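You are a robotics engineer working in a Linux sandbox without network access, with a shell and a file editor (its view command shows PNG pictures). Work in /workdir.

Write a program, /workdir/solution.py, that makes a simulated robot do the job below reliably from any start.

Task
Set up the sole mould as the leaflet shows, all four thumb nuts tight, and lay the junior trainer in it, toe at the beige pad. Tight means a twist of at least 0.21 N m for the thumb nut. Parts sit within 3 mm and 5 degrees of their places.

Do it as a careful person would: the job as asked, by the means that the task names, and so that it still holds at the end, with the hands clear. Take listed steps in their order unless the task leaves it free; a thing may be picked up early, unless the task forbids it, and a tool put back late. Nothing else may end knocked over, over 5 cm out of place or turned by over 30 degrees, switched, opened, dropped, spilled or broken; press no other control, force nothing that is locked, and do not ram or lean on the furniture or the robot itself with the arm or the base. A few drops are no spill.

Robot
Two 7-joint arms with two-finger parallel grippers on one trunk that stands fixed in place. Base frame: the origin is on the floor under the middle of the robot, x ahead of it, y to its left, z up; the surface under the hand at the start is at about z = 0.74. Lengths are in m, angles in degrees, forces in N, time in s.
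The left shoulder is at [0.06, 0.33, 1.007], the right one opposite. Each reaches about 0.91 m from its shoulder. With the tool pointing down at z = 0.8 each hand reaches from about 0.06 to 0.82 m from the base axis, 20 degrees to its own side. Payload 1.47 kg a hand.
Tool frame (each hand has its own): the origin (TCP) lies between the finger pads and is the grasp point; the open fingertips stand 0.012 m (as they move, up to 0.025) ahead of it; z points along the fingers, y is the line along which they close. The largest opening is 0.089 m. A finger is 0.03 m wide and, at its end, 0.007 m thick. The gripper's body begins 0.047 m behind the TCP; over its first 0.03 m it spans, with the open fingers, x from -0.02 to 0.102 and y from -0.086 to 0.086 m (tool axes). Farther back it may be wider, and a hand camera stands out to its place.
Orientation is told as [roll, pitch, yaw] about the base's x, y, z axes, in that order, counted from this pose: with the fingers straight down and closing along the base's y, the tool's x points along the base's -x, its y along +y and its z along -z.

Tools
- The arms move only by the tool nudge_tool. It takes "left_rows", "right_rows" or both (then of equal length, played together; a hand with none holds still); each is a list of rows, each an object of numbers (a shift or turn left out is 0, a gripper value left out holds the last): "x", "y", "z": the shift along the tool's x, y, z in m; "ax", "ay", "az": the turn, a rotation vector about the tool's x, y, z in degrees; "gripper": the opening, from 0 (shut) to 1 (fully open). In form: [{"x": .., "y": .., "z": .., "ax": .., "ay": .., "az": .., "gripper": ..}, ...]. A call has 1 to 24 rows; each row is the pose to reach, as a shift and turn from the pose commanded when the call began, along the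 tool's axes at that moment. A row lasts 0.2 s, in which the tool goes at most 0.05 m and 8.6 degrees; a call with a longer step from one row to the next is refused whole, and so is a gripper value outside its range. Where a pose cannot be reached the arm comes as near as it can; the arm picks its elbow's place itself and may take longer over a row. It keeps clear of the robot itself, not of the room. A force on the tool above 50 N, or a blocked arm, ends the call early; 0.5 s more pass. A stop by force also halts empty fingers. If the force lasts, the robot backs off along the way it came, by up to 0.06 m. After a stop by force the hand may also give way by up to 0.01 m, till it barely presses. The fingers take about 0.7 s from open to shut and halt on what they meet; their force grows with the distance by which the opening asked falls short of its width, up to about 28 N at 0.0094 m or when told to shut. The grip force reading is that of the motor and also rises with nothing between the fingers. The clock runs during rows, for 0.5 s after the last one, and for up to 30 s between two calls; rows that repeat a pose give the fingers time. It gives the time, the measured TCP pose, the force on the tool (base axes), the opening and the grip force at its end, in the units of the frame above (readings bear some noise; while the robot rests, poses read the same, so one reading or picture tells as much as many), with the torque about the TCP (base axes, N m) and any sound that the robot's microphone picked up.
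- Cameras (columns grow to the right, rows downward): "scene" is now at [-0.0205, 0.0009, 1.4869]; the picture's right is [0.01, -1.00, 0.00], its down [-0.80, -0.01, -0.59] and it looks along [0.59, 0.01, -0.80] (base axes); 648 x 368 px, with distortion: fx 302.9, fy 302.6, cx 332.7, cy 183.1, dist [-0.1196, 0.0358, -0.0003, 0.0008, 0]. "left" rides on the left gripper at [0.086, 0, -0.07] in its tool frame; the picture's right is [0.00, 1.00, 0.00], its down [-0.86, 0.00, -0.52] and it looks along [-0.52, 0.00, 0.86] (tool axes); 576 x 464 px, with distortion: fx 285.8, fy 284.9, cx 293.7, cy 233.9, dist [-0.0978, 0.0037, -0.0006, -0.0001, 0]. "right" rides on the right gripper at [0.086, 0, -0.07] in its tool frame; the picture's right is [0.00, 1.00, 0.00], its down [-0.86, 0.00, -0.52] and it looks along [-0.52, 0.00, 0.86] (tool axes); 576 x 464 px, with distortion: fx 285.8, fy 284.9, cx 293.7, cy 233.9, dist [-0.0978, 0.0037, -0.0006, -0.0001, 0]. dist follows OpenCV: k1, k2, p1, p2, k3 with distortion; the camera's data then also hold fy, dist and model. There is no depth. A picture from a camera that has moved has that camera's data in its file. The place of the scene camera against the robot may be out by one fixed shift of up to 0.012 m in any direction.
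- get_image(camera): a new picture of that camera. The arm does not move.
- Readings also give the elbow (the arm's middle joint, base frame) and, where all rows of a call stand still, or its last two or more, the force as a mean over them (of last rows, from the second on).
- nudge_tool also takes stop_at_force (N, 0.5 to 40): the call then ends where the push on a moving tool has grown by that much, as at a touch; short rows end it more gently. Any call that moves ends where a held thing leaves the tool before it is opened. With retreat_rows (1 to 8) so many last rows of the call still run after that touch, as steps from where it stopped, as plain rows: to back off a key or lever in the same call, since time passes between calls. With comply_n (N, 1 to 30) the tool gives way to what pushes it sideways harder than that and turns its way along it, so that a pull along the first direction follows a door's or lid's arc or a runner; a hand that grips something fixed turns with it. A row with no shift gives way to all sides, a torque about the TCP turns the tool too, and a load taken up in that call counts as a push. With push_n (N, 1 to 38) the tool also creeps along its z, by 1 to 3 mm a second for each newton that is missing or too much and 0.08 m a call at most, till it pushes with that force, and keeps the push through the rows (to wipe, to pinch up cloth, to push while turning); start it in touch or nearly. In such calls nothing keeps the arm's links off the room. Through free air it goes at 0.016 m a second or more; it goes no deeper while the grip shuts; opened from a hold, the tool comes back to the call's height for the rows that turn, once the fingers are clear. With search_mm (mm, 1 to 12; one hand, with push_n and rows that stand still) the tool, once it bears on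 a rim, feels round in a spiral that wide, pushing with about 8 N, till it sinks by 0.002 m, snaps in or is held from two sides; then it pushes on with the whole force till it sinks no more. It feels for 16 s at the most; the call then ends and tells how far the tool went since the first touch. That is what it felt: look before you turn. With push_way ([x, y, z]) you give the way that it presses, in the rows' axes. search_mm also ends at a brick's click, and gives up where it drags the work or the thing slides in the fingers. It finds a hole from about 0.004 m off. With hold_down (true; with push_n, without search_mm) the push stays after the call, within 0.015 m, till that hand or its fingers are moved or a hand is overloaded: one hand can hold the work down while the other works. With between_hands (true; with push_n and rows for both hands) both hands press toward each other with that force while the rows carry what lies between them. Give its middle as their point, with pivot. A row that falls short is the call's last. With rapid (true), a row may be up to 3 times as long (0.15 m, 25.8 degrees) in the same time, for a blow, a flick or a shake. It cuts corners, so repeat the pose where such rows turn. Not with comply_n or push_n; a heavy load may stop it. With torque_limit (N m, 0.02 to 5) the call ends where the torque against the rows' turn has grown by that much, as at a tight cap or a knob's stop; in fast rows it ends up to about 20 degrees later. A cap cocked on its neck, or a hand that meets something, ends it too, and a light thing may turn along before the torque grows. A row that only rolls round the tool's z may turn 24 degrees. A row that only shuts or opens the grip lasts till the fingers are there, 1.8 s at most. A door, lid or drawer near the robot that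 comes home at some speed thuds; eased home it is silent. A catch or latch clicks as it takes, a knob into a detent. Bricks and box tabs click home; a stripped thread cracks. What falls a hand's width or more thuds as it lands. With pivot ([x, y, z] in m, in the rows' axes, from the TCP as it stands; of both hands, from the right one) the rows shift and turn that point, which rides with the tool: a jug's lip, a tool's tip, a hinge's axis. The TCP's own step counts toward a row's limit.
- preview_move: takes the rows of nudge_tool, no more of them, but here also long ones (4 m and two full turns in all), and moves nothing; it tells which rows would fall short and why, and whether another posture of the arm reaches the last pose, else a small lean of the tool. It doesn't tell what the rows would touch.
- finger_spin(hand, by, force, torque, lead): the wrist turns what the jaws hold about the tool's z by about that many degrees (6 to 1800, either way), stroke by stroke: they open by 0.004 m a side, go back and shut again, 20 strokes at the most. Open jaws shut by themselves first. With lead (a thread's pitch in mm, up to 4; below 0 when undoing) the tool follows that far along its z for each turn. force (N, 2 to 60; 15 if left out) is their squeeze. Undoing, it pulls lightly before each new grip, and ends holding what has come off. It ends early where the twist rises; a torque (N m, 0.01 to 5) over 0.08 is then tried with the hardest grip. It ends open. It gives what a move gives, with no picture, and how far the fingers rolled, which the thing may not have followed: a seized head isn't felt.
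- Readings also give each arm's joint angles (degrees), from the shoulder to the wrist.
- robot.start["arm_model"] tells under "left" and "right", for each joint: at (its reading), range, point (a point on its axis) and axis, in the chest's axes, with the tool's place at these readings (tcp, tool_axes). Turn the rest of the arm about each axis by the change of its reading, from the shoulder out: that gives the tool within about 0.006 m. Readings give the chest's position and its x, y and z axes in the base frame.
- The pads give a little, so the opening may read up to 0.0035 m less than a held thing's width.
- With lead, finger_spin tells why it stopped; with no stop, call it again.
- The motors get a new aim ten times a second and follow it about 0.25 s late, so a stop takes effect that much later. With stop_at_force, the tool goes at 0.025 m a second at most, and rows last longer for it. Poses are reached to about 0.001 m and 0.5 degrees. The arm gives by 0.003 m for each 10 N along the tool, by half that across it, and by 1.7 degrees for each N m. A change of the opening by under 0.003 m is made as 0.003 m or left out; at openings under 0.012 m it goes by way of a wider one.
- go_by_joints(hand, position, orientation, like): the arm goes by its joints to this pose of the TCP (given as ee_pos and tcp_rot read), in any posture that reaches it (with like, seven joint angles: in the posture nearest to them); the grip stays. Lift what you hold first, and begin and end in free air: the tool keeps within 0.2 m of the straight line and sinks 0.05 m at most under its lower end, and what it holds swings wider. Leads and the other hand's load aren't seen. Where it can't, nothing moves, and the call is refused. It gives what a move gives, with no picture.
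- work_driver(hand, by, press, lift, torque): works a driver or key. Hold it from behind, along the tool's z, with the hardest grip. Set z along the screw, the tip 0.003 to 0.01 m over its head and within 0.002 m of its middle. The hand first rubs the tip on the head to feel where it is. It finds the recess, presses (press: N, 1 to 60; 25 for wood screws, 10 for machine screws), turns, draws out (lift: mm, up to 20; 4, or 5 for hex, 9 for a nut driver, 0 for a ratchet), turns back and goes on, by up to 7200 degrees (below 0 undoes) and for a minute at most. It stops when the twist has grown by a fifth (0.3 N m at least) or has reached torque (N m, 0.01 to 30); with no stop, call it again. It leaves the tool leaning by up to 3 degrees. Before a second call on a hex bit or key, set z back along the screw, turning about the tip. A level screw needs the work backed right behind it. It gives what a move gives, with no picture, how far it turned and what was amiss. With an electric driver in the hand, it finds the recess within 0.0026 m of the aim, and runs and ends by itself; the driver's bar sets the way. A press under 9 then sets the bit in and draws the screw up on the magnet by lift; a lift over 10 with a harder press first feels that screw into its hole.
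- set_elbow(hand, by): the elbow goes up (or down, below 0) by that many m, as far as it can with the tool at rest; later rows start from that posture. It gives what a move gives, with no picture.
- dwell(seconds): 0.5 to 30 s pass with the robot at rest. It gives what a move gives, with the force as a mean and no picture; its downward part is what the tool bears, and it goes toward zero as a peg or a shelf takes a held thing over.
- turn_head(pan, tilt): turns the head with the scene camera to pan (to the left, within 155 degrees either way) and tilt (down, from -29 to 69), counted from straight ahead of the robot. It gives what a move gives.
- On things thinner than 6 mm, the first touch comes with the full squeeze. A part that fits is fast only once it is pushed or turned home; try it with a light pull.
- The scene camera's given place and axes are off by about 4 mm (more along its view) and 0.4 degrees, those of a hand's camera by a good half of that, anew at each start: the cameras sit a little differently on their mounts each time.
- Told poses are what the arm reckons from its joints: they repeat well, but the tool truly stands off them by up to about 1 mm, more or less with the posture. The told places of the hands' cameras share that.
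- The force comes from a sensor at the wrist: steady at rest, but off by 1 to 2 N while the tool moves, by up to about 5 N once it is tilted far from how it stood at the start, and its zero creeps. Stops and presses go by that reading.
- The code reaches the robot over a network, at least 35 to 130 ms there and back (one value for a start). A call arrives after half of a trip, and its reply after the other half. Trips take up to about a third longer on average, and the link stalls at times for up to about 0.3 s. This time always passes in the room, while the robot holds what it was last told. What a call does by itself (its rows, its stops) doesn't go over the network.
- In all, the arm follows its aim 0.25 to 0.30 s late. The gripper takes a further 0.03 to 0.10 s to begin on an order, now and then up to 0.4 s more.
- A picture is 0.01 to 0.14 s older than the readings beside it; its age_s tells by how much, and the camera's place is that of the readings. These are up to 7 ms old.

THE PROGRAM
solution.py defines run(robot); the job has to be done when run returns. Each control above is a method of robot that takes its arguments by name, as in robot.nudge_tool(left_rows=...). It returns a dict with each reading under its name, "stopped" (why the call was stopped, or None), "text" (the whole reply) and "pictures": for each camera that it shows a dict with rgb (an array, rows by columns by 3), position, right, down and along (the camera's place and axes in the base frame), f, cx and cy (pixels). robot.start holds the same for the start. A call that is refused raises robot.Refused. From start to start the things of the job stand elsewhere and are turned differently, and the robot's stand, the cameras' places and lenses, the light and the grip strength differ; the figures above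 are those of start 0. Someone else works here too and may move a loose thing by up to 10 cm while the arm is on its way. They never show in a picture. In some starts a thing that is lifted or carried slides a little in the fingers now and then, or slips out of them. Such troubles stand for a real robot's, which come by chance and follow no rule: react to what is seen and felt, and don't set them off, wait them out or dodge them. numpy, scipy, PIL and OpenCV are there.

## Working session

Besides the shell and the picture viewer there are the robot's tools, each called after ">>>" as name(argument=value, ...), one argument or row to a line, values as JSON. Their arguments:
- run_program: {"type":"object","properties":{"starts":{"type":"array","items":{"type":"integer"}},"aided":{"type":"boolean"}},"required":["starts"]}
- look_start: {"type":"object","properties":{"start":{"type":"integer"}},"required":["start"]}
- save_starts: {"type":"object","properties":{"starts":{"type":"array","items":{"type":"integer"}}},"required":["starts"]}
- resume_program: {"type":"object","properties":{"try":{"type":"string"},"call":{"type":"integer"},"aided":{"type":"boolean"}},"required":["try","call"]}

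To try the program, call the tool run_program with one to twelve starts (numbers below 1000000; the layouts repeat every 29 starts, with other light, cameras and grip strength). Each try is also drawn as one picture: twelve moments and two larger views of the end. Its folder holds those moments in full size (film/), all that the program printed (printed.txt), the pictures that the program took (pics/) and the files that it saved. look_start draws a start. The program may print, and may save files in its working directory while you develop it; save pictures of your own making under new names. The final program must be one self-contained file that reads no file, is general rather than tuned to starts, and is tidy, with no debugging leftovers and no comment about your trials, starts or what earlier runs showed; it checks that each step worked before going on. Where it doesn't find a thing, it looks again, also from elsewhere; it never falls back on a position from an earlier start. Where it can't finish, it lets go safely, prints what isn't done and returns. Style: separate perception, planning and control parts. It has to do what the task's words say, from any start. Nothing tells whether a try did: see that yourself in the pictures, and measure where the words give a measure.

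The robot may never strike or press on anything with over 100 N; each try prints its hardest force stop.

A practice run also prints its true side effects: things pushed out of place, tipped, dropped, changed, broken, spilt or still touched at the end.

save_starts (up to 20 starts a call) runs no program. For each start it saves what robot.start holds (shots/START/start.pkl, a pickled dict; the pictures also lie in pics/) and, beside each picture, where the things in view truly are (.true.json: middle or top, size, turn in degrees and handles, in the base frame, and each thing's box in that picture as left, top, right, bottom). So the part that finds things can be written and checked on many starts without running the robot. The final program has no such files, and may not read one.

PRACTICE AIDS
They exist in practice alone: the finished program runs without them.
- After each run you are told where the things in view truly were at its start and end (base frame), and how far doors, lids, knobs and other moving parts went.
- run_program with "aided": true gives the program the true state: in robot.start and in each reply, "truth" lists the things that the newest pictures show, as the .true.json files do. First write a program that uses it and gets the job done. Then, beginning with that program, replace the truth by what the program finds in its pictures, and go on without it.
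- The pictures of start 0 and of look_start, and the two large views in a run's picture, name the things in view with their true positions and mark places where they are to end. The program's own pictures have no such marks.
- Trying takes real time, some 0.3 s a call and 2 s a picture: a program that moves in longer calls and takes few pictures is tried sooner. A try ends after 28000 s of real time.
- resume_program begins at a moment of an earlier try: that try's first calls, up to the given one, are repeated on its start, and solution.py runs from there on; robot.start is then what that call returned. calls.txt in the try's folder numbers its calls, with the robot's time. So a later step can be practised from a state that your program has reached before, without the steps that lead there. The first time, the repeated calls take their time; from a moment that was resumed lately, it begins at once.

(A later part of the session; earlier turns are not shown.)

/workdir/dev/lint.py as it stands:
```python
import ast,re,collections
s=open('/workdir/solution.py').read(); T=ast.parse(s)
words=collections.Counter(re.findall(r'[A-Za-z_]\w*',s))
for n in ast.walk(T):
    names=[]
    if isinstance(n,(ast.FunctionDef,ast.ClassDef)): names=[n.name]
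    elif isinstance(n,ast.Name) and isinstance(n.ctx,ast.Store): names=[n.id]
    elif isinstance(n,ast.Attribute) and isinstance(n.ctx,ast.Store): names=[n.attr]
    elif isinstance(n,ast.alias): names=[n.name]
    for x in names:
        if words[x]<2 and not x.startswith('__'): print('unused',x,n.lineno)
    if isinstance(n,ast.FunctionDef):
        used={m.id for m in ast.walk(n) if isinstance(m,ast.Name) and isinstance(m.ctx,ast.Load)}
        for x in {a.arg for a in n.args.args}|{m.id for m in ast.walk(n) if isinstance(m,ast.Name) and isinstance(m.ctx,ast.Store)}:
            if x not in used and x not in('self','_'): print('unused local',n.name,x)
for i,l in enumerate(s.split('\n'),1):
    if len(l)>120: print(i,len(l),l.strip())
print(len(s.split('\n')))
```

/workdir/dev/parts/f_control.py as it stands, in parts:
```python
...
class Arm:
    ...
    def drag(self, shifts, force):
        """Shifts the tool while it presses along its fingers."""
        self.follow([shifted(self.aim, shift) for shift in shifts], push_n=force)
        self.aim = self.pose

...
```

>>> resume_program(
  try="027_start206",
  call=645,
  aided=true,
)

```text
start 206: the program ran to its end; ended at 1512 s after 121 calls; force stops 4, the hardest at 50 N; side effects: none; picture: runs/034_start206/film.png
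truly, at the start (base frame, m): brown sole pad middle [0.485, -0.292, 0.745], turned -87.0 degrees; wall block middle [0.534, 0.478, 0.752], turned 71.0 degrees; wall block middle [0.749, 0.006, 0.752], turned 7.0 degrees; wall block middle [0.689, 0.179, 0.752], turned -46.0 degrees; wall block middle [0.696, 0.449, 0.752], turned -7.0 degrees; wall block middle [0.694, 0.279, 0.752], turned -10.0 degrees; wall block middle [0.778, 0.399, 0.752], turned -141.0 degrees; slotted cover middle [0.624, -0.156, 0.744], turned -81.0 degrees; slotted cover middle [0.676, -0.216, 0.744], turned 91.0 degrees; yellow side pad middle [0.421, -0.153, 0.765], turned -95.0 degrees; yellow side pad middle [0.461, -0.218, 0.765], turned -93.0 degrees; grey heel pad middle [0.412, 0.189, 0.761], turned -102.0 degrees; beige toe pad middle [0.561, 0.209, 0.761], turned -159.0 degrees; heel clamp plate middle [0.4, 0.428, 0.755], turned -92.0 degrees; toe clamp plate middle [0.544, 0.367, 0.755], turned 170.0 degrees; junior trainer middle [0.634, -0.468, 0.791], turned -147.0 degrees
truly, at the end (base frame, m): brown sole pad middle [0.555, 0.01, 0.763], turned -90.0 degrees; wall block middle [0.597, 0.091, 0.77], turned 90.0 degrees; wall block middle [0.513, 0.09, 0.77], turned -90.0 degrees; wall block middle [0.555, -0.071, 0.77], turned -90.0 degrees; wall block middle [0.555, 0.091, 0.77], turned -89.0 degrees; wall block middle [0.597, -0.071, 0.77], turned -89.0 degrees; wall block middle [0.513, -0.071, 0.77], turned 90.0 degrees; slotted cover middle [0.555, -0.071, 0.786], turned -90.0 degrees; slotted cover middle [0.555, 0.092, 0.786], turned 90.0 degrees; yellow side pad middle [0.554, -0.044, 0.783], turned -90.0 degrees; yellow side pad middle [0.555, 0.064, 0.783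], turned -90.0 degrees; grey heel pad middle [0.433, 0.01, 0.779], turned -90.0 degrees; beige toe pad middle [0.676, 0.01, 0.779], turned -90.0 degrees; heel clamp plate middle [0.434, 0.009, 0.803], turned -90.0 degrees; toe clamp plate middle [0.676, 0.011, 0.803], turned -90.0 degrees; junior trainer middle [0.63, -0.396, 0.791], turned -133.0 degrees
Not done: junior trainer not in place.
t=1512 calls 121 cpu 4 []
```

```bash
cd /workdir/dev; cp solution_good_029.py ../solution.py; R=$(ls ../runs | tail -1); echo $R; grep -v " \. " ../runs/$R/log.txt | cut -c1-200; grep STOP ../runs/$R/log.txt | grep -v "as much as" | cut -c1-240
```

```text
034_start206
[0 0s] cpus 2
[2 1258s] STATE [0.557, -0.441, 0.77] 27.0 104
[8 1273s] RIDGE [ 570.83 -399.92  800.  ] yaw 38.6 tilt 0.0 [([0.557, -0.441, 0.77], 27.0, 104)]
[11 1281s] PRESS (0.01, 0.008, 60, 4, 0.05) z 0.8396 camera ahead 0.9999999999999999 [ 0.67 -1.56  0.8 ]
[13 1283s] STEP [113.21  -0.06 -43.4 ] F [-0.41 -0.83 -1.  ] [([0.623, -0.386, 0.791], -133.0, 0)]
[16 1288s] STATE [0.623, -0.386, 0.791] -133.0 0
[22 1299s] TOPPLED -1 [0.698, -0.32, 0.77] 52.0 104
[28 1313s] RIDGE [ 661.9  -332.39  810.  ] yaw -138.3 tilt 0.0 [([0.698, -0.32, 0.77], 52.0, 104)]
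[31 1322s] PRESS (0.01, 0.008, 60, 4, 0.05) z 0.8406 camera ahead -1.0 [0.19 0.37 3.2 ]
[33 1324s] STEP [ 74.28   5.18 -24.5 ] F [ 0.17  0.79 -0.7 ] [([0.697, -0.32, 0.771], 57.0, 100)]
[36 1328s] STATE [0.698, -0.319, 0.77] 54.0 104
[42 1343s] RIDGE [ 662.57 -332.49  810.  ] yaw -136.3 tilt 0.0 [([0.698, -0.319, 0.77], 54.0, 104)]
[45 1352s] PRESS (0.01, 0.008, 60, 4, 0.05) z 0.8399 camera ahead -0.9999999999999998 [1.12 0.59 3.5 ]
[47 1354s] STEP [ 73.9    3.49 -25.1 ] F [ 0.13  0.43 -0.8 ] [([0.7, -0.318, 0.769], 42.0, 107)]
[50 1359s] STATE [0.697, -0.32, 0.77] 56.0 104
[56 1374s] RIDGE [ 661.17 -334.59  810.  ] yaw -135.0 tilt 0.0 [([0.697, -0.32, 0.77], 56.0, 104)]
[59 1382s] PRESS (0.006, 0.008, 60, 4, 0.05) z 0.8407 camera ahead -1.0 [ 0.28 -0.28  1.4 ]
[61 1384s] STEP [113.56  -0.08 -39.6 ] F [ 0.28 -0.28  0.3 ] [([0.694, -0.323, 0.77], 58.0, 104)]
[64 1389s] STATE [0.694, -0.323, 0.77] 58.0 104
[70 1404s] RIDGE [ 659.02 -338.17  810.  ] yaw -132.7 tilt 0.0 [([0.694, -0.323, 0.77], 58.0, 104)]
[73 1412s] PRESS (0.01, 0.008, 60, 3, 0.05) z 0.84 camera ahead -0.9999999999999998 [-0.49  0.09  3.3 ]
[75 1414s] STEP [ 58.27   4.25 -14.7 ] F [-0.65 -0.33 -0.9 ] [([0.692, -0.324, 0.769], 58.0, 103)]
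[78 1418s] STATE [0.692, -0.323, 0.77] 59.0 104
[84 1433s] RIDGE [ 657.74 -339.76  810.  ] yaw -132.0 tilt 0.0 [([0.692, -0.323, 0.77], 59.0, 104)]
[87 1442s] PRESS (0.01, 0.002, 60, 4, 0.05) z 0.8398 camera ahead -1.0 [ 0.55 -0.31  4.3 ]
[89 1444s] STEP [112.53  -1.1  -42.3 ] F [0.02 0.42 0.6 ] [([0.691, -0.326, 0.77], 59.0, 104)]
[92 1448s] STATE [0.691, -0.326, 0.77] 59.0 104
[98 1463s] RIDGE [ 656.81 -342.46  810.  ] yaw -131.1 tilt 0.0 [([0.691, -0.326, 0.77], 59.0, 104)]
[101 1472s] PRESS (0.01, 0.014, 60, 4, 0.05) z 0.8399 camera ahead -1.0000000000000002 [0.38 0.33 3.2 ]
[103 1473s] STEP [ 58.21   2.35 -14.3 ] F [-0.07  0.08 -0.8 ] [([0.688, -0.328, 0.769], 59.0, 103)]
[106 1478s] STATE [0.688, -0.328, 0.77] 60.0 104
[112 1493s] RIDGE [ 653.84 -344.85  810.  ] yaw -130.5 tilt 0.0 [([0.688, -0.328, 0.77], 60.0, 104)]
[115 1502s] PRESS (0.01, 0.008, 60, 6, 0.03) z 0.8416 camera ahead -1.0000000000000002 [0.02 0.28 2.8 ]
[117 1504s] STEP [112.9   -2.15 -44.2 ] F [-0.7   0.06 -0.7 ] [([0.63, -0.396, 0.791], -133.0, 0)]
[120 1509s] STATE ([0.63, -0.396, 0.791], -133.0, 0)
[121 1512s] END
[32 1324s]    . nudge r 4  [ 616.  -380.   816.1] F [-0.1, 0.0, 0.1] T [-0.02, 0.01, -0.01] w 0.05 0.2 j [-19  28  16 108 -10  45 -40] STOP stopped in row 4 (right hand): the force on the tool passed its limit at 50 N (the readings are from
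[46 1354s]    . nudge r 4  [ 618.  -380.8  814.8] F [0.2, 0.4, -0.3] T [-0.06, 0.05, 0.0] w 0.0504 0.4 j [-22  28  18 107 -12  45 -41] STOP stopped in row 4 (right hand): the force on the tool passed its limit at 50 N (the readings are from
[74 1414s]    . nudge r 3  [ 628.5 -378.   825.3] F [0.1, 0.8, -0.4] T [-0.13, 0.06, -0.02] w 0.0508 0.0 j [-26  29  24 105 -16  46 -42] STOP stopped in row 3 (right hand): the force on the tool passed its limit at 50 N (the readings are fr
[102 1473s]    . nudge r 4  [ 629.9 -377.7  825.6] F [0.4, 0.5, -0.2] T [-0.09, 0.07, -0.02] w 0.05 0.1 j [-31  32  30 104 -20  49 -41] STOP stopped in row 4 (right hand): the force on the tool passed its limit at 50 N (the readings are fro
```

```bash
cd /workdir; ls; ls dev; cmp solution.py dev/solution_good_029.py && echo same; diff -r dev/parts dev/parts_029 | head -300
```

```text
dev
pics
runs
shots
solution.py
start0
tmp
al.py
ba.py
build.py
colours.py
cv_.py
dbg.py
dl.sh
drop.py
drops.py
e1.py
ed.py
exp1.py
exp2.py
fitbase.py
fitparts.py
fitpins.py
fv.py
lg.sh
lib0.py
lib1.py
lint.py
log.py
log_pre.py
lv.py
mkres.py
mkres2.py
mock.py
mont.py
off.py
only_survey.py
orth.py
ov.py
parts
parts_021
parts_023
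parts_024
parts_026pre
parts_027
parts_029
py
refine.py
res.py
rm.py
rv.py
seq.py
skip.py
sol.py
sol_029.py
solution_good_029.py
st.sh
t1.py
t10.py
t11.py
t12.py
t13.py
t14.py
t15.py
t16.py
t17.py
t18.py
t19.py
t2.py
t20.py
t21.py
t22.py
t23.py
t3.py
t30.py
t31.py
t32.py
t33.py
t4.py
t40.py
t41.py
t42.py
t43.py
t44.py
t45.py
t46.py
t47.py
t48.py
t49.py
t5.py
t50.py
t51.py
t52.py
t53.py
t54.py
t55.py
t6.py
t7.py
t8.py
t9.py
t_det.py
t_shoe.py
truth.py
up.py
x_cut.py
x_few.py
x_grip.py
x_n.py
x_nut.py
x_pd.py
x_r2.py
x_roll.py
x_tr.py
same
diff -r dev/parts/c_perception.py dev/parts_029/c_perception.py
15d14
<     "midsole": ((-4.0, -0.45), (-2.0, 2.0), (-1.5, 1.2)),
574,594d572
< 
< 
< def find_ridge(views, near):
<     """The raised edge of a fallen shoe's sole, as a pose with +x away from its eyelets; or None."""
<     def blue(level):
<         return np.uint8([sample(view.mask("midsole"), view.project(level)) > 0.5 for view in views])
< 
<     cell = 0.0015
<     levels = (level_grid(near - 0.2, near + 0.2, cell, TABLE_Z + z) for z in np.arange(0.05, 0.15, 0.01))
<     level = max(levels, key=lambda level: blue(level).all(0).sum())
<     stripe = level[blue(level).all(0)]
<     if len(stripe) * cell ** 2 < 0.001:
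<         return None
<     middle = stripe.mean(0)
<     across = np.linalg.svd(stripe - middle, full_matrices=False)[2][1]
<     specks = np.vstack([cv2.connectedComponentsWithStats(mask)[3][1:] for mask in blue(level)])
<     specks = level[0, 0] + at_height(specks * cell, 0) - middle
<     if np.sign(specks[np.linalg.norm(specks, axis=1) < 0.09] @ across).sum() > 0:
<         across = -across
<     edge = middle + across * np.percentile((stripe - middle) @ across, 97)
<     return flat_pose(*edge, np.degrees(np.arctan2(across[1], across[0])))
diff -r dev/parts/e_planner.py dev/parts_029/e_planner.py
298,307d297
< def plan_roll(ridge):
<     """The hand that rolls a fallen shoe onto its sole, its pose on the ridge, and its shifts from there."""
<     swing = np.array([ridge[:3, :3] @ turn((0, angle, 0)) @ UP for angle in np.linspace(-15, 50, 25)]) * 0.07
<     tools = [ridge @ flat_pose(0, 0, fingertip(0), yaw) @ make_pose(rotation=HAND_DOWN) for yaw in (0, 180)]
<     ways = [(strain(hand, np.array([tool, shifted(tool, swing[-1] - swing[0])]), LIFT).max(), hand, tool)
<             for hand in HANDS for tool in tools]
<     cost, hand, tool = min(ways, key=lambda way: way[0])
<     return (hand, tool, swing[1:] - swing[0]) if np.isfinite(cost) else None
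< 
< 
diff -r dev/parts/f_control.py dev/parts_029/f_control.py
8d7
< SAG = 0.01              # a carried thing may slide down so far
95,99d93
<     def drag(self, shifts, force):
<         """Shifts the tool while it presses along its fingers."""
<         self.follow([shifted(self.aim, shift) for shift in shifts], push_n=force)
<         self.aim = self.pose
< 
147,148c141
<         hull = apply(self.hold, self.shape.hull)
<         return np.vstack([gripper_points(self.width), hull, hull - SAG * UP @ self.arm.aim[:3, :3]])
---
>         return np.vstack([gripper_points(self.width), apply(self.hold, self.shape.hull)])
diff -r dev/parts/g_job.py dev/parts_029/g_job.py
98,117c98,100
<             for _ in range(6):
<                 views = self.look_round(point)
<                 while scene.missing(kind) and (thing := find_lost(kind, views, point, scene.things, last_seen)):
<                     scene.loose.append(thing)
<                 if kind is not TRAINER or not scene.missing(kind) or (ridge := find_ridge(views, point)) is None:
<                     break
<                 if np.linalg.norm((ridge[:3, 3] - point)[:2]) < 0.05:       # else it may be partly out of view
<                     self.roll_upright(ridge)
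<                 point = np.r_[ridge[:2, 3], TABLE_Z]
< 
<     def roll_upright(self, ridge):
<         """Presses on the raised edge of a fallen shoe and draws it over, so that it settles on its sole."""
<         if not (plan := plan_roll(ridge)):
<             raise Stuck("no hand reaches the fallen trainer")
<         hand, tool, shifts = plan
<         arm = self.use(hand)
<         self.go(arm, raised(tool, LIFT), 0)
<         if not arm.feel(raised(tool, -0.025), 0.004):
<             arm.drag(shifts, 10)
<         arm.slide(within_reach(hand, raised(arm.aim, 0.1)), 0.015)
---
>             views = self.look_round(point)
>             while scene.missing(kind) and (thing := find_lost(kind, views, point, scene.things, last_seen)):
>                 scene.loose.append(thing)
```

```bash
cd /workdir/dev; cp -r parts parts_roll_dropped; cp parts/f_control.py /tmp/f_new.py; rm -r parts; cp -r parts_029 parts
python3 - <<'E'
import re
p='parts/f_control.py'
s=open(p).read()
n=open('/tmp/f_new.py').read()
i=n.index('    def drag(self'); j=n.index('    def ',i+10)
n=n[:i]+n[j:]
open(p,'w').write(n)
E
diff -r parts parts_029; python3 build.py final; python3 mock.py 2>&1 | tail -5; python3 lint.py | tail; wc /workdir/solution.py; diff /workdir/solution.py solution_good_029.py
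```

```text
diff -r parts/f_control.py parts_029/f_control.py
8d7
< SAG = 0.01              # a carried thing may slide down so far
142,143c141
<         hull = apply(self.hold, self.shape.hull)
<         return np.vstack([gripper_points(self.width), hull, hull - SAG * UP @ self.arm.aim[:3, :3]])
---
>         return np.vstack([gripper_points(self.width), apply(self.hold, self.shape.hull)])
unused numpy 15
unused local edges_from aloft
unused local edges_from aloft
2202
  2201  13326 107697 /workdir/solution.py
1638d1637
< SAG = 0.01              # a carried thing may slide down so far
1772,1773c1771
<         hull = apply(self.hold, self.shape.hull)
<         return np.vstack([gripper_points(self.width), hull, hull - SAG * UP @ self.arm.aim[:3, :3]])
---
>         return np.vstack([gripper_points(self.width), apply(self.hold, self.shape.hull)])
```

```bash
cd /workdir/dev; cat parts/f_control.py parts/g_job.py
```

```text
# ======================================================================================
# Control
# ======================================================================================

ROW_NAMES = ("x", "y", "z", "ax", "ay", "az")
MOST_ROWS = 24
TOUCH = 4.5             # N, ends a guarded move
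SAG = 0.01              # a carried thing may slide down so far
FULL_TORQUE = 0.32      # N m, leaves a margin over what counts as tight
PROOF_TORQUES = (0.28, 0.26, 0.24, 0.22, 0.22, 0.21, 0.21, 0.21)     # for fingers that slip before that


class Mishap(Exception):
    """A step went wrong in a way that a new look and another try may put right."""


class Arm:
    """One arm with its gripper and camera."""

    def __init__(self, robot, hand):
        self.robot, self.hand, self.readings = robot, hand, robot.start
        self.aim = self.pose          # the pose last commanded
        self.mount = np.eye(4)        # the camera's true pose against its told one
        self.table_colour = None
        self.cramped = False          # it has fallen short of a pose that it should reach

    def reading(self, name):
        return np.asarray(self.readings[f"{self.hand}_{name}"], float)

    @property
    def pose(self):
        rotation = Rotation.from_euler("xyz", self.reading("tcp_rot"), degrees=True).as_matrix()
        return make_pose(self.reading("ee_pos"), rotation @ HAND_DOWN)

    @property
    def opening(self):
        return float(self.reading("gripper_width"))

    @property
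    def gripping(self):
        """Whether there is anything between fingers that were told to shut."""
        return self.opening > 0.004

    @property
    def roll(self):
        """The wrist's roll, counted on the same side of its seam as the last joint."""
        joint = -side_of(self.hand) * self.reading("joint angles")[6]
        return joint + wrap(posture(self.hand, self.aim)[2] - joint)

    def twist(self, point):
        """The torque on the tool about the upright line through the point."""
        return (self.reading("ft_torque") + np.cross(self.pose[:3, 3] - point, self.reading("force")))[2]

    def look(self):
        picture = self.robot.get_image(camera=self.hand)["pictures"][self.hand]
        return View(picture, self.opening, self.mount, self.table_colour)

    def look_from(self, pose):
        self.move(pose)
        return self.look()

    def _rows(self, poses, opening):
        steps = [inverse(self.aim) @ pose for pose in poses]
        rows = [dict(zip(ROW_NAMES, np.r_[step[:3, 3], turn_vector(step)].tolist())) for step in steps]
        if opening is not None:
            for row, width in zip(rows, np.broadcast_to(opening, len(rows))):
                row["gripper"] = float(np.clip(width / FULL_OPENING, 0, 1))
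        return {f"{self.hand}_rows": rows}

    def follow(self, poses, opening=None, **options):
        """Plays the poses as rows and tells whether the tool got to the last."""
        for first in range(0, len(poses), MOST_ROWS):
            batch = poses[first:first + MOST_ROWS]
            self.readings = self.robot.nudge_tool(**self._rows(batch, opening), **options)
            if self.readings["stopped"]:
                self.aim = self.pose
                return False
            distance, angle = gap(self.pose, batch[-1])
            self.aim = blend(batch[-1], self.pose, 0.3 / max(1, distance / 0.002))
            if distance > 0.008 or angle > 4:
                return False
        return True

    def move(self, *goals, opening=None):
        return self.follow(sweep(self.hand, [self.aim, *goals], self.roll), opening)

    def slide(self, goal, step, opening=None, **options):
        """A straight move in rows no longer than the step."""
        return self.follow(line(self.aim, goal, step), opening, **options)

    def feel(self, goal, step, force=TOUCH):
        """A straight move that ends at a touch."""
        return self.slide(goal, step, stop_at_force=force)

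    def grip(self, opening):
        self.follow([self.aim], opening)

    def travel(self, goal, points, obstacles, opening=None):
        """Takes the points on the tool over the obstacles to the goal."""
        if not self.follow(route(self.hand, self.aim, goal, self.roll, points, obstacles), opening):
            self.cramped = not self.readings["stopped"]
            raise Mishap(f"the {self.hand} arm did not get through ({self.readings['stopped']})")

    def lift_elbow(self):
        """In free air, brings an elbow that has swung far aside back over the arm."""
        if self.cramped or abs(self.reading("joint angles")[2]) > 55:
            self.cramped = False
            offset = self.pose[:3, 3] - SHOULDERS[self.hand]
            inward = -side_of(self.hand) * np.degrees(np.arctan2(offset[1], offset[0]))
            with suppress(self.robot.Refused):
                self.readings = self.robot.go_by_joints(
                    hand=self.hand, position=self.reading("ee_pos").tolist(),
                    orientation=self.reading("tcp_rot").tolist(), like=[inward, 0, 0, 90, 0, 80, 0])
                self.aim = self.pose


class Load:
    """A thing in an arm's grip."""

    def __init__(self, arm, plan):
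        self.arm, self.plan, self.thing, self.shape = arm, plan, plan.thing, plan.thing.shape
        self.width = arm.opening if plan.grip.skew else plan.grip.width
        miss = inverse(arm.pose) @ plan.pick      # closing fingers take up all of it but that along the pads
        miss = make_pose(miss[:3, 3] * (1, 0, 1), turn(turn_vector(miss) * (0, 1, 0)))
        self.hold = self.taken = miss @ inverse(plan.grip.pose)       # the thing's pose in the tool frame

    @property
    def pose(self):
        return self.arm.pose @ self.hold

    @property
    def held(self):
        tolerance = 0.004 + (0.3 if self.shape.soft else 0.15) * self.width
        return self.arm.gripping and abs(self.arm.opening - self.width) < tolerance

    @property
    def grip(self):
        return Grip(inverse(self.hold), self.width)

    @property
    def points(self):
        hull = apply(self.hold, self.shape.hull)
        return np.vstack([gripper_points(self.width), hull, hull - SAG * UP @ self.arm.aim[:3, :3]])

    def tool_for(self, pose):
        return pose @ inverse(self.hold)

    def measure(self):
        """Sees how the thing sits between the fingers, and tells whether it has slid far."""
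        tool, squash = self.arm.pose, max(99 - 100 * self.arm.opening / self.width, 0)
        self.thing.pose, view = self.pose, self.arm.look()
        if not self.held:
            raise Mishap(f"the {self.shape.name} has slipped")
        if self.shape.swings:
            if not -3 < find_swing(self.shape, self.pose, tool, view, squash) < 25:
                raise Mishap(f"the {self.shape.name} hangs askew")
            return False
        seen, slid = find_held(self.shape, tool @ self.taken, tool, view, squash)
        if seen.support < 0.4:
            raise Mishap(f"the {self.shape.name} is not in the fingers as it was taken")
        far = stray(self.shape, seen.pose, self.pose) > 0.004
        self.hold, self.thing.pose = inverse(tool) @ seen.pose, seen.pose
        if slid:
            self.taken = self.hold
        return far

    def carry(self, tool, obstacles):
        """Takes the tool to a place above this pose from which it can go straight down."""
        points = self.points
        self.arm.travel(lifted_clear(self.arm.hand, tool, points, obstacles), points, obstacles)

    def lower(self, goal, entry):
        """Lowers the thing along its guides, giving way to them, and tells how high above the goal it ends."""
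        arm, idle, stalls = self.arm, self.arm.reading("force"), 0
        while True:
            before = self.pose[2, 3] - goal[2, 3]
            arm.follow([raised(arm.aim, z - before) for z in descent(before, entry)], stop_at_force=TOUCH)
            height, push = self.pose[2, 3] - goal[2, 3], (arm.reading("force") - idle) * (1, 1, 0)
            stalls += before - height < 0.003
            if stalls == 3 or not self.held or not max(1.8, self.shape.give) * MM < height < entry:
                return height
            arm.slide(shifted(arm.aim, unit(push) * 0.0007 * min(np.linalg.norm(push), 1) + UP * 0.001), 0.002)

    def insert(self, goal, entry):
        """Puts the thing over its guides and down; where it lands on them, it tries a little aside."""
        across = self.tool_for(goal)[:3, 1]
        along = np.cross(across, UP)
        for x, y in ((0, 0), (1, 0), (-1, 0), (0, 1), (0, -1), (2, 0), (-2, 0), (0, 0)):
            aside = 0.0011 * (x * along + y * across)
            self.arm.slide(self.tool_for(shifted(goal, aside + UP * (entry + HOVER))), 0.01)
            height = self.lower(goal, entry)
            self.measure()
            if max(height, stray(self.shape, self.pose, goal) - 0.002) < max(entry - 0.005, 0.003):
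                return
            if height > entry + 0.004:
                break
            self.arm.slide(raised(self.arm.aim, entry + HOVER - height), 0.01)
        raise Mishap(f"the {self.shape.name} does not go in")

    def let_go(self):
        """Opens the fingers a little and draws them straight up, past the thing's top."""
        arm = self.arm
        depth = apply(self.pose, self.shape.hull)[:, 2].max() - apply(arm.aim, gripper_points(self.width))[:, 2].min()
        arm.grip(max(self.width, arm.opening) + self.shape.slack * MM)
        arm.slide(within_reach(arm.hand, raised(arm.aim, max(depth + 0.01, 0.045))), 0.015)


class Spinner:
    """Turns a nut down its stud with the fingers."""

    def __init__(self, arm, stud, strokes, turned):
        self.arm, self.strokes, self.opening = arm, strokes, strokes.grip.width + 0.008
        self.stud = stud @ flat_pose(0, 0, 0, strokes.heading)
        self.angle = 0.0        # of the hand, from the start of a stroke
        self.turned = turned    # of the nut, in all

    def nut_pose(self, further=0.0):
        sunk = min((self.turned + further) / 360 * THREAD_PITCH, (THREAD_START - NUT_DOWN) * MM)
        return raised(self.stud, -sunk)

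    def tool_at(self, angle, further=0.0):
        return self.nut_pose(further) @ flat_pose(0, 0, 0, -angle) @ self.strokes.grip.pose

    def _swing(self, by, gripping, pace, **options):
        """Turns the hand about the stud at so many degrees a row and tells whether it got all the way."""
        pace = min(pace, 7.5) if self.strokes.grip.lean else pace
        steps = np.linspace(0, by, int(abs(by) / pace) + 2)[1:]
        done = self.arm.follow([self.tool_at(self.angle + step, step * gripping) for step in steps],
                               rapid=bool(pace > 8), **options)
        reached = -yaw_of(inverse(self.stud) @ self.arm.aim @ inverse(self.strokes.grip.pose))
        made = by / 2 + wrap(reached - self.angle - by / 2)
        self.angle += made
        self.turned += made * gripping
        return done

    def _new_grip(self, back, squeeze):
        """Opens, goes back by this angle and closes again; gives the torque that the closing has put on."""
        self.arm.grip(self.opening)
        self._swing(-back, gripping=False, pace=20)
        idle = self.arm.twist(self.stud[:3, 3])
        self.arm.grip(squeeze)
        return self.arm.twist(self.stud[:3, 3]) - idle

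    def _meets(self, torque):
        """A slow stroke with the hardest grip, which tells whether the nut stood against this torque.

        Fingers that slip open while they still turn: at rest on a corner they would twist the nut back.
        """
        limit = max(torque - self._new_grip(self.angle, 0), 0.1)
        self._swing(61, gripping=True, pace=3, opening=[0] * 16 + [self.opening] * 5, torque_limit=float(limit))
        return "torque" in (self.arm.readings["stopped"] or "") and self.arm.gripping

    def engage(self):
        return self.arm.feel(self.tool_at(0.0), 0.004)

    def run_down(self):
        """Turns with a light grip, going back by whole flats, until the nut bears on the plate."""
        while self.turned < 3600:
            self._new_grip(30 * ((self.angle + 5) // 30), self.strokes.grip.width - 0.006)
            free = self._swing(self.strokes.length - self.angle, gripping=True, pace=20, torque_limit=0.1)
            if not free and self.turned > 1500:
                return True
        return False

    def draw_tight(self):
        """Turns on until two fresh grips have met the full torque, or else until the nut is proved tight."""
        met = 0
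        for _ in range(4):
            met += self._meets(FULL_TORQUE)
            if met == 2:
                return True
        proved = any(self._meets(torque) for torque in PROOF_TORQUES)
        return self._meets(FULL_TORQUE) or proved

    def leave(self):
        self.arm.grip(self.opening)
        self.arm.slide(within_reach(self.arm.hand, raised(self.arm.aim, 0.04)), 0.015)


# ======================================================================================
# The job
# ======================================================================================


class Stuck(Exception):
    """The job cannot go on."""


class Job:
    def __init__(self, robot):
        self.arms = {hand: Arm(robot, hand) for hand in HANDS}
        self.scene = None
        self.load = None
        self.tight = set()

    def do(self):
        self.survey()
        for shape in STOCK:
            self.search(shape)
        self.fill(MOULD_STEPS)
        self.review()
        self.fill(MOULD_STEPS + [NUT_SEATS])
        for seat in NUT_SEATS:
            self.tighten(seat)
        self.fill(MOULD_STEPS + [TRAINER_SEATS])

    # ---- getting about

    def go(self, arm, pose, opening=None):
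        """Takes an empty hand to the pose, or as far above it as is clear."""
        obstacles = self.scene.obstacles() if self.scene else []
        points = np.vstack([gripper_points(arm.opening), gripper_points(opening or arm.opening)])
        arm.travel(lifted_clear(arm.hand, pose, points, obstacles), points, obstacles, opening)

    def park(self, arm):
        if gap(arm.pose, parking_pose(arm.hand))[0] > 0.02:
            try:
                self.go(arm, parking_pose(arm.hand))
            except Mishap:
                if gap(arm.pose, parking_pose(arm.hand))[0] > 0.05:
                    raise
            arm.lift_elbow()

    def use(self, hand):
        """The arm of this hand, with the other one out of its way."""
        for arm in self.arms.values():
            if arm.hand != hand or arm.cramped or abs(arm.reading("joint angles")[2]) > 70:
                self.park(arm)
        return self.arms[hand]

    # ---- looking

    def survey(self):
        """Looks the table over with both hands, and sets each camera right against the mould."""
        views, moulds = [], {}
        for hand in HANDS:
            arm = self.use(hand)
            wide = [arm.look_from(pose) for pose in survey_poses(hand)]
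            arm.table_colour = np.median([view.table_colour for view in wide], axis=0)
            rough = (moulds.get(HANDS[0]) or self.seek_mould(arm, wide)).pose
            close = [arm.look_from(pose) for pose in calibration_poses(hand, apply(rough, UP * MOULD.top))]
            useful = [view for view in wide + close if judge(MOULD, rough, [view]).shown > 0.55]
            arm.mount, moulds[hand] = calibrate(useful, rough)
            if moulds[hand].support < FAIR_SUPPORT:
                raise Stuck("the mould could not be measured")
            for view in wide:
                view.pose = view.told @ arm.mount
            views += wide
        self.scene = Scene(views, moulds)

    @staticmethod
    def seek_mould(arm, views):
        elsewhere = (arm.look_from(camera_above(x, y, 0.38, 90 * side_of(arm.hand)))
                     for x, y in ((0.6, 0.02), (0.55, -0.12), (0.5, 0.25)))
        for view in itertools.chain(views[::-1], elsewhere):
            if mould := find_mould(view):
                return mould
        raise Stuck("the mould was not found")

    def look_round(self, point):
        """Pictures of the point from several sides, as far as the nearer hand gets there."""
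        hand, views = HANDS[int(point[1] < 0)], []
        for pose in search_poses(hand, point):
            arm = self.use(hand)
            with suppress(Mishap):
                self.go(arm, pose, FULL_OPENING)
            views.append(arm.look())
        return views

    def search(self, kind, last_seen=None):
        """Looks for missing things of this kind: where one was last seen, then all over the table."""
        scene, points = self.scene, STATIONS
        if last_seen:
            points = [last_seen.place * (1, 1, 0) + UP * TABLE_Z]
            points += sorted(STATIONS, key=lambda station: np.linalg.norm(station - last_seen.place))
        for point in itertools.takewhile(lambda _: scene.missing(kind), points):
            views = self.look_round(point)
            while scene.missing(kind) and (thing := find_lost(kind, views, point, scene.things, last_seen)):
                scene.loose.append(thing)

    def review(self):
        """Looks the mould over, and finds what has been knocked out of place in it."""
        for thing in self.scene.review(self.look_round(self.scene.fixtures[0].place + UP * 0.03)):
            self.search(thing.shape, thing)

    # ---- moving the parts

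    def fill(self, steps):
        """Brings things into the seats, always those of the first step that is not complete."""
        scene, barred, hand, tries = self.scene, set(), HANDS[0], Counter()
        while empty := next(filter(None, (scene.empty(step, hand) for step in steps)), None):
            kind = empty[0].shape
            tries[kind] += 1
            if tries[kind] > 2 * STOCK[kind] + 14:
                raise Stuck(f"a {kind.name} could not be put in")
            if scene.missing(kind):
                self.search(kind)
                if scene.missing(kind):
                    raise Stuck(f"a {kind.name} was not found")
                continue
            rolls = {hand: arm.roll for hand, arm in self.arms.items()}
            plan = plan_transfer(scene, empty, rolls, barred) or plan_transfer(scene, empty, rolls, ())
            if not plan:
                raise Stuck(f"no hand can take the {kind.name}")
            self.attempt(plan, empty if plan.seat in empty else [plan.seat], barred)
            hand = plan.hand

    def attempt(self, plan, seats, barred):
        """One try at a transfer, with a search for whatever goes astray and a look at what it may have hit."""
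        missing, upsetting = {shape: self.scene.missing(shape) for shape in STOCK}, False
        try:
            self.transfer(plan, seats, barred)
        except Mishap:
            upsetting = bool(self.load and self.scene.fitted)
            self.empty_hand()
        for shape in STOCK:
            if self.scene.missing(shape) > missing[shape]:
                self.search(shape, plan.thing)
        if upsetting and not any(map(self.scene.missing, STOCK)):
            self.review()

    def transfer(self, plan, seats, barred):
        """Takes a thing to a seat or to a place on the table; a grip that does not come off is barred."""
        arm, way = self.use(plan.hand), (plan.hand, plan.thing, plan.grip)
        plan = self.close_in(arm, plan, seats)
        barred.add(way)
        if not plan:
            raise Mishap("there is no room for that grip")
        self.take(arm, plan)
        if plan.seat.entry:
            seat, goal = self.bring(seats)
            self.load.insert(goal, seat.entry)
        else:
            goal = plan.goal
            self.lay_down(goal @ plan.grip.pose)
        self.release(goal)
        barred.discard(way)

    def close_in(self, arm, plan, seats):
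        """Brings the open fingers just above the thing, looking on the way; gives the plan as it then is."""
        thing = plan.thing
        for back in (0.06, 0.0):
            above = lifted_clear(arm.hand, plan.pick, gripper_points(plan.opening), self.scene.obstacles())
            self.go(arm, above @ make_pose((0, 0, -back)), plan.opening)
            believed = thing.pose
            self.scene.check_up(arm.look(), thing, self.scene.moulds[arm.hand][2, 3])
            if thing not in self.scene.loose or gap(thing.pose, believed)[0] > 0.008:
                raise Mishap(f"the {thing.shape.name} has been moved")
            plan = plan_grip(self.scene, arm.hand, thing, plan.grip, seats, arm.roll)
            if not plan:
                break
        return plan

    def take(self, arm, plan):
        above = raised(plan.pick, arm.aim[2, 3] - plan.pick[2, 3])
        arm.move(above, opening=plan.opening)
        if arm.feel(plan.pick, 0.004) or arm.pose[2, 3] - plan.pick[2, 3] < 0.002:
            arm.grip(0)
        load = Load(arm, plan)
        if not load.held or arm.opening > plan.opening - 0.003:
            arm.grip(plan.opening)
            arm.slide(above, 0.01)
            raise Mishap(f"the fingers did not close on the {plan.thing.shape.name}")
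        self.load = load
        if not arm.slide(raised(arm.aim, LIFT), 0.012) or not load.held:
            raise Mishap(f"the {load.shape.name} did not come up")
        if load.shape.swings or (plan.grip.cost > AWKWARD and load.shape.extent > 0.05 and not load.shape.righted):
            load.measure()      # how low it hangs

    def bring(self, seats):
        """Carries the load over the best of the seats, as it is held."""
        load, arm = self.load, self.load.arm
        for _ in range(3):
            put = plan_put(self.scene, arm.hand, load.thing, load.grip, seats, arm.roll)
            if not put and stray(load.shape, load.hold, inverse(load.plan.grip.pose)) < 0.005:
                put = 0, load.plan.seat, load.plan.goal
            if not put:
                break
            _, seat, goal = put
            load.carry(load.tool_for(raised(goal, seat.entry + HOVER)), self.scene.obstacles(without=load.thing))
            if not load.measure():
                return seat, goal
        raise Mishap(f"the {load.shape.name} cannot be put in as it is held")

    def lay_down(self, tool):
        """Takes the tool to this pose over the table, or until the load touches down."""
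        load, arm = self.load, self.load.arm
        load.carry(tool, self.scene.obstacles(without=load.thing))
        arm.feel(raised(arm.aim, tool[2, 3] - arm.aim[2, 3]), 0.004)

    def release(self, pose):
        """Lets the load go and sees whether it rests in this pose; if not, it counts as missing."""
        load, self.load = self.load, None
        thing, shape = load.thing, load.shape
        thing.pose = load.pose
        if shape.righted and tilt_of(pose) > 45:
            pose = min((alike @ shape.righting for alike in shape.alike(pose)), key=tilt_of)
            thing.shape, thing.pose = shape.righted, pose
        held = load.arm.gripping
        load.let_go()
        if seen := held and find_resting(thing.shape, pose, [load.arm.look()]):
            thing.pose = seen.pose
        else:
            self.scene.loose.remove(thing)

    def empty_hand(self):
        """Lays what the hand still holds on the table, or else notes that it has gone."""
        load = self.load
        if not load:
            return
        arm, pose = load.arm, load.pose
        arm.grip(0)
        if arm.gripping:
            pose, tool = plan_set_down(self.scene, load.plan, load.grip, arm.roll)
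            with suppress(Mishap):
                self.lay_down(tool)
        self.release(pose)

    # ---- the nuts

    def reach_nut(self, seat, strokes, turned):
        """Brings the open fingers down round the nut in this seat."""
        arm = self.use(strokes.hand)
        spinner = Spinner(arm, self.scene.moulds[arm.hand] @ seat.pose, strokes, turned)
        self.go(arm, spinner.tool_at(0), spinner.opening)
        if not spinner.engage():
            spinner.leave()
            raise Stuck("the fingers do not get round a thumb nut")
        return spinner

    def tighten(self, seat):
        """Runs the nut down its stud stroke by stroke and draws it tight."""
        plans = plan_strokes(self.scene, seat)
        if not plans:
            raise Stuck("no hand can turn one of the thumb nuts")
        quick, firm = plans
        spinner = self.reach_nut(seat, quick, 0.0)
        down = spinner.run_down()
        self.scene.fitted[seat].pose = spinner.nut_pose()
        if down and firm is not quick:
            spinner.leave()
            spinner = self.reach_nut(seat, firm, spinner.turned)
        if down and spinner.draw_tight():
            self.tight.add(seat)
        spinner.leave()
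        if seat not in self.tight:
            raise Stuck("a thumb nut could not be tightened")

    def withdraw(self):
        self.empty_hand()
        for arm in self.arms.values():
            with suppress(Mishap):
                self.park(arm)

    def left_to_do(self):
        fitted = self.scene.fitted if self.scene else {}
        undone = [f"{seat.shape.name} not in place" for seat in ALL_SEATS if seat not in fitted]
        return undone + ["thumb nut not tight" for seat in NUT_SEATS if seat not in self.tight]


def run(robot):
    job = Job(robot)
    try:
        job.do()
    except (Stuck, Mishap, robot.Refused) as trouble:
        print(f"Stopped: {trouble}.")
    job.withdraw()
    if undone := job.left_to_do():
        print("Not done: " + ", ".join(dict.fromkeys(undone)) + ".")
    else:
        print("The mould is set up and the trainer lies in it.")
```

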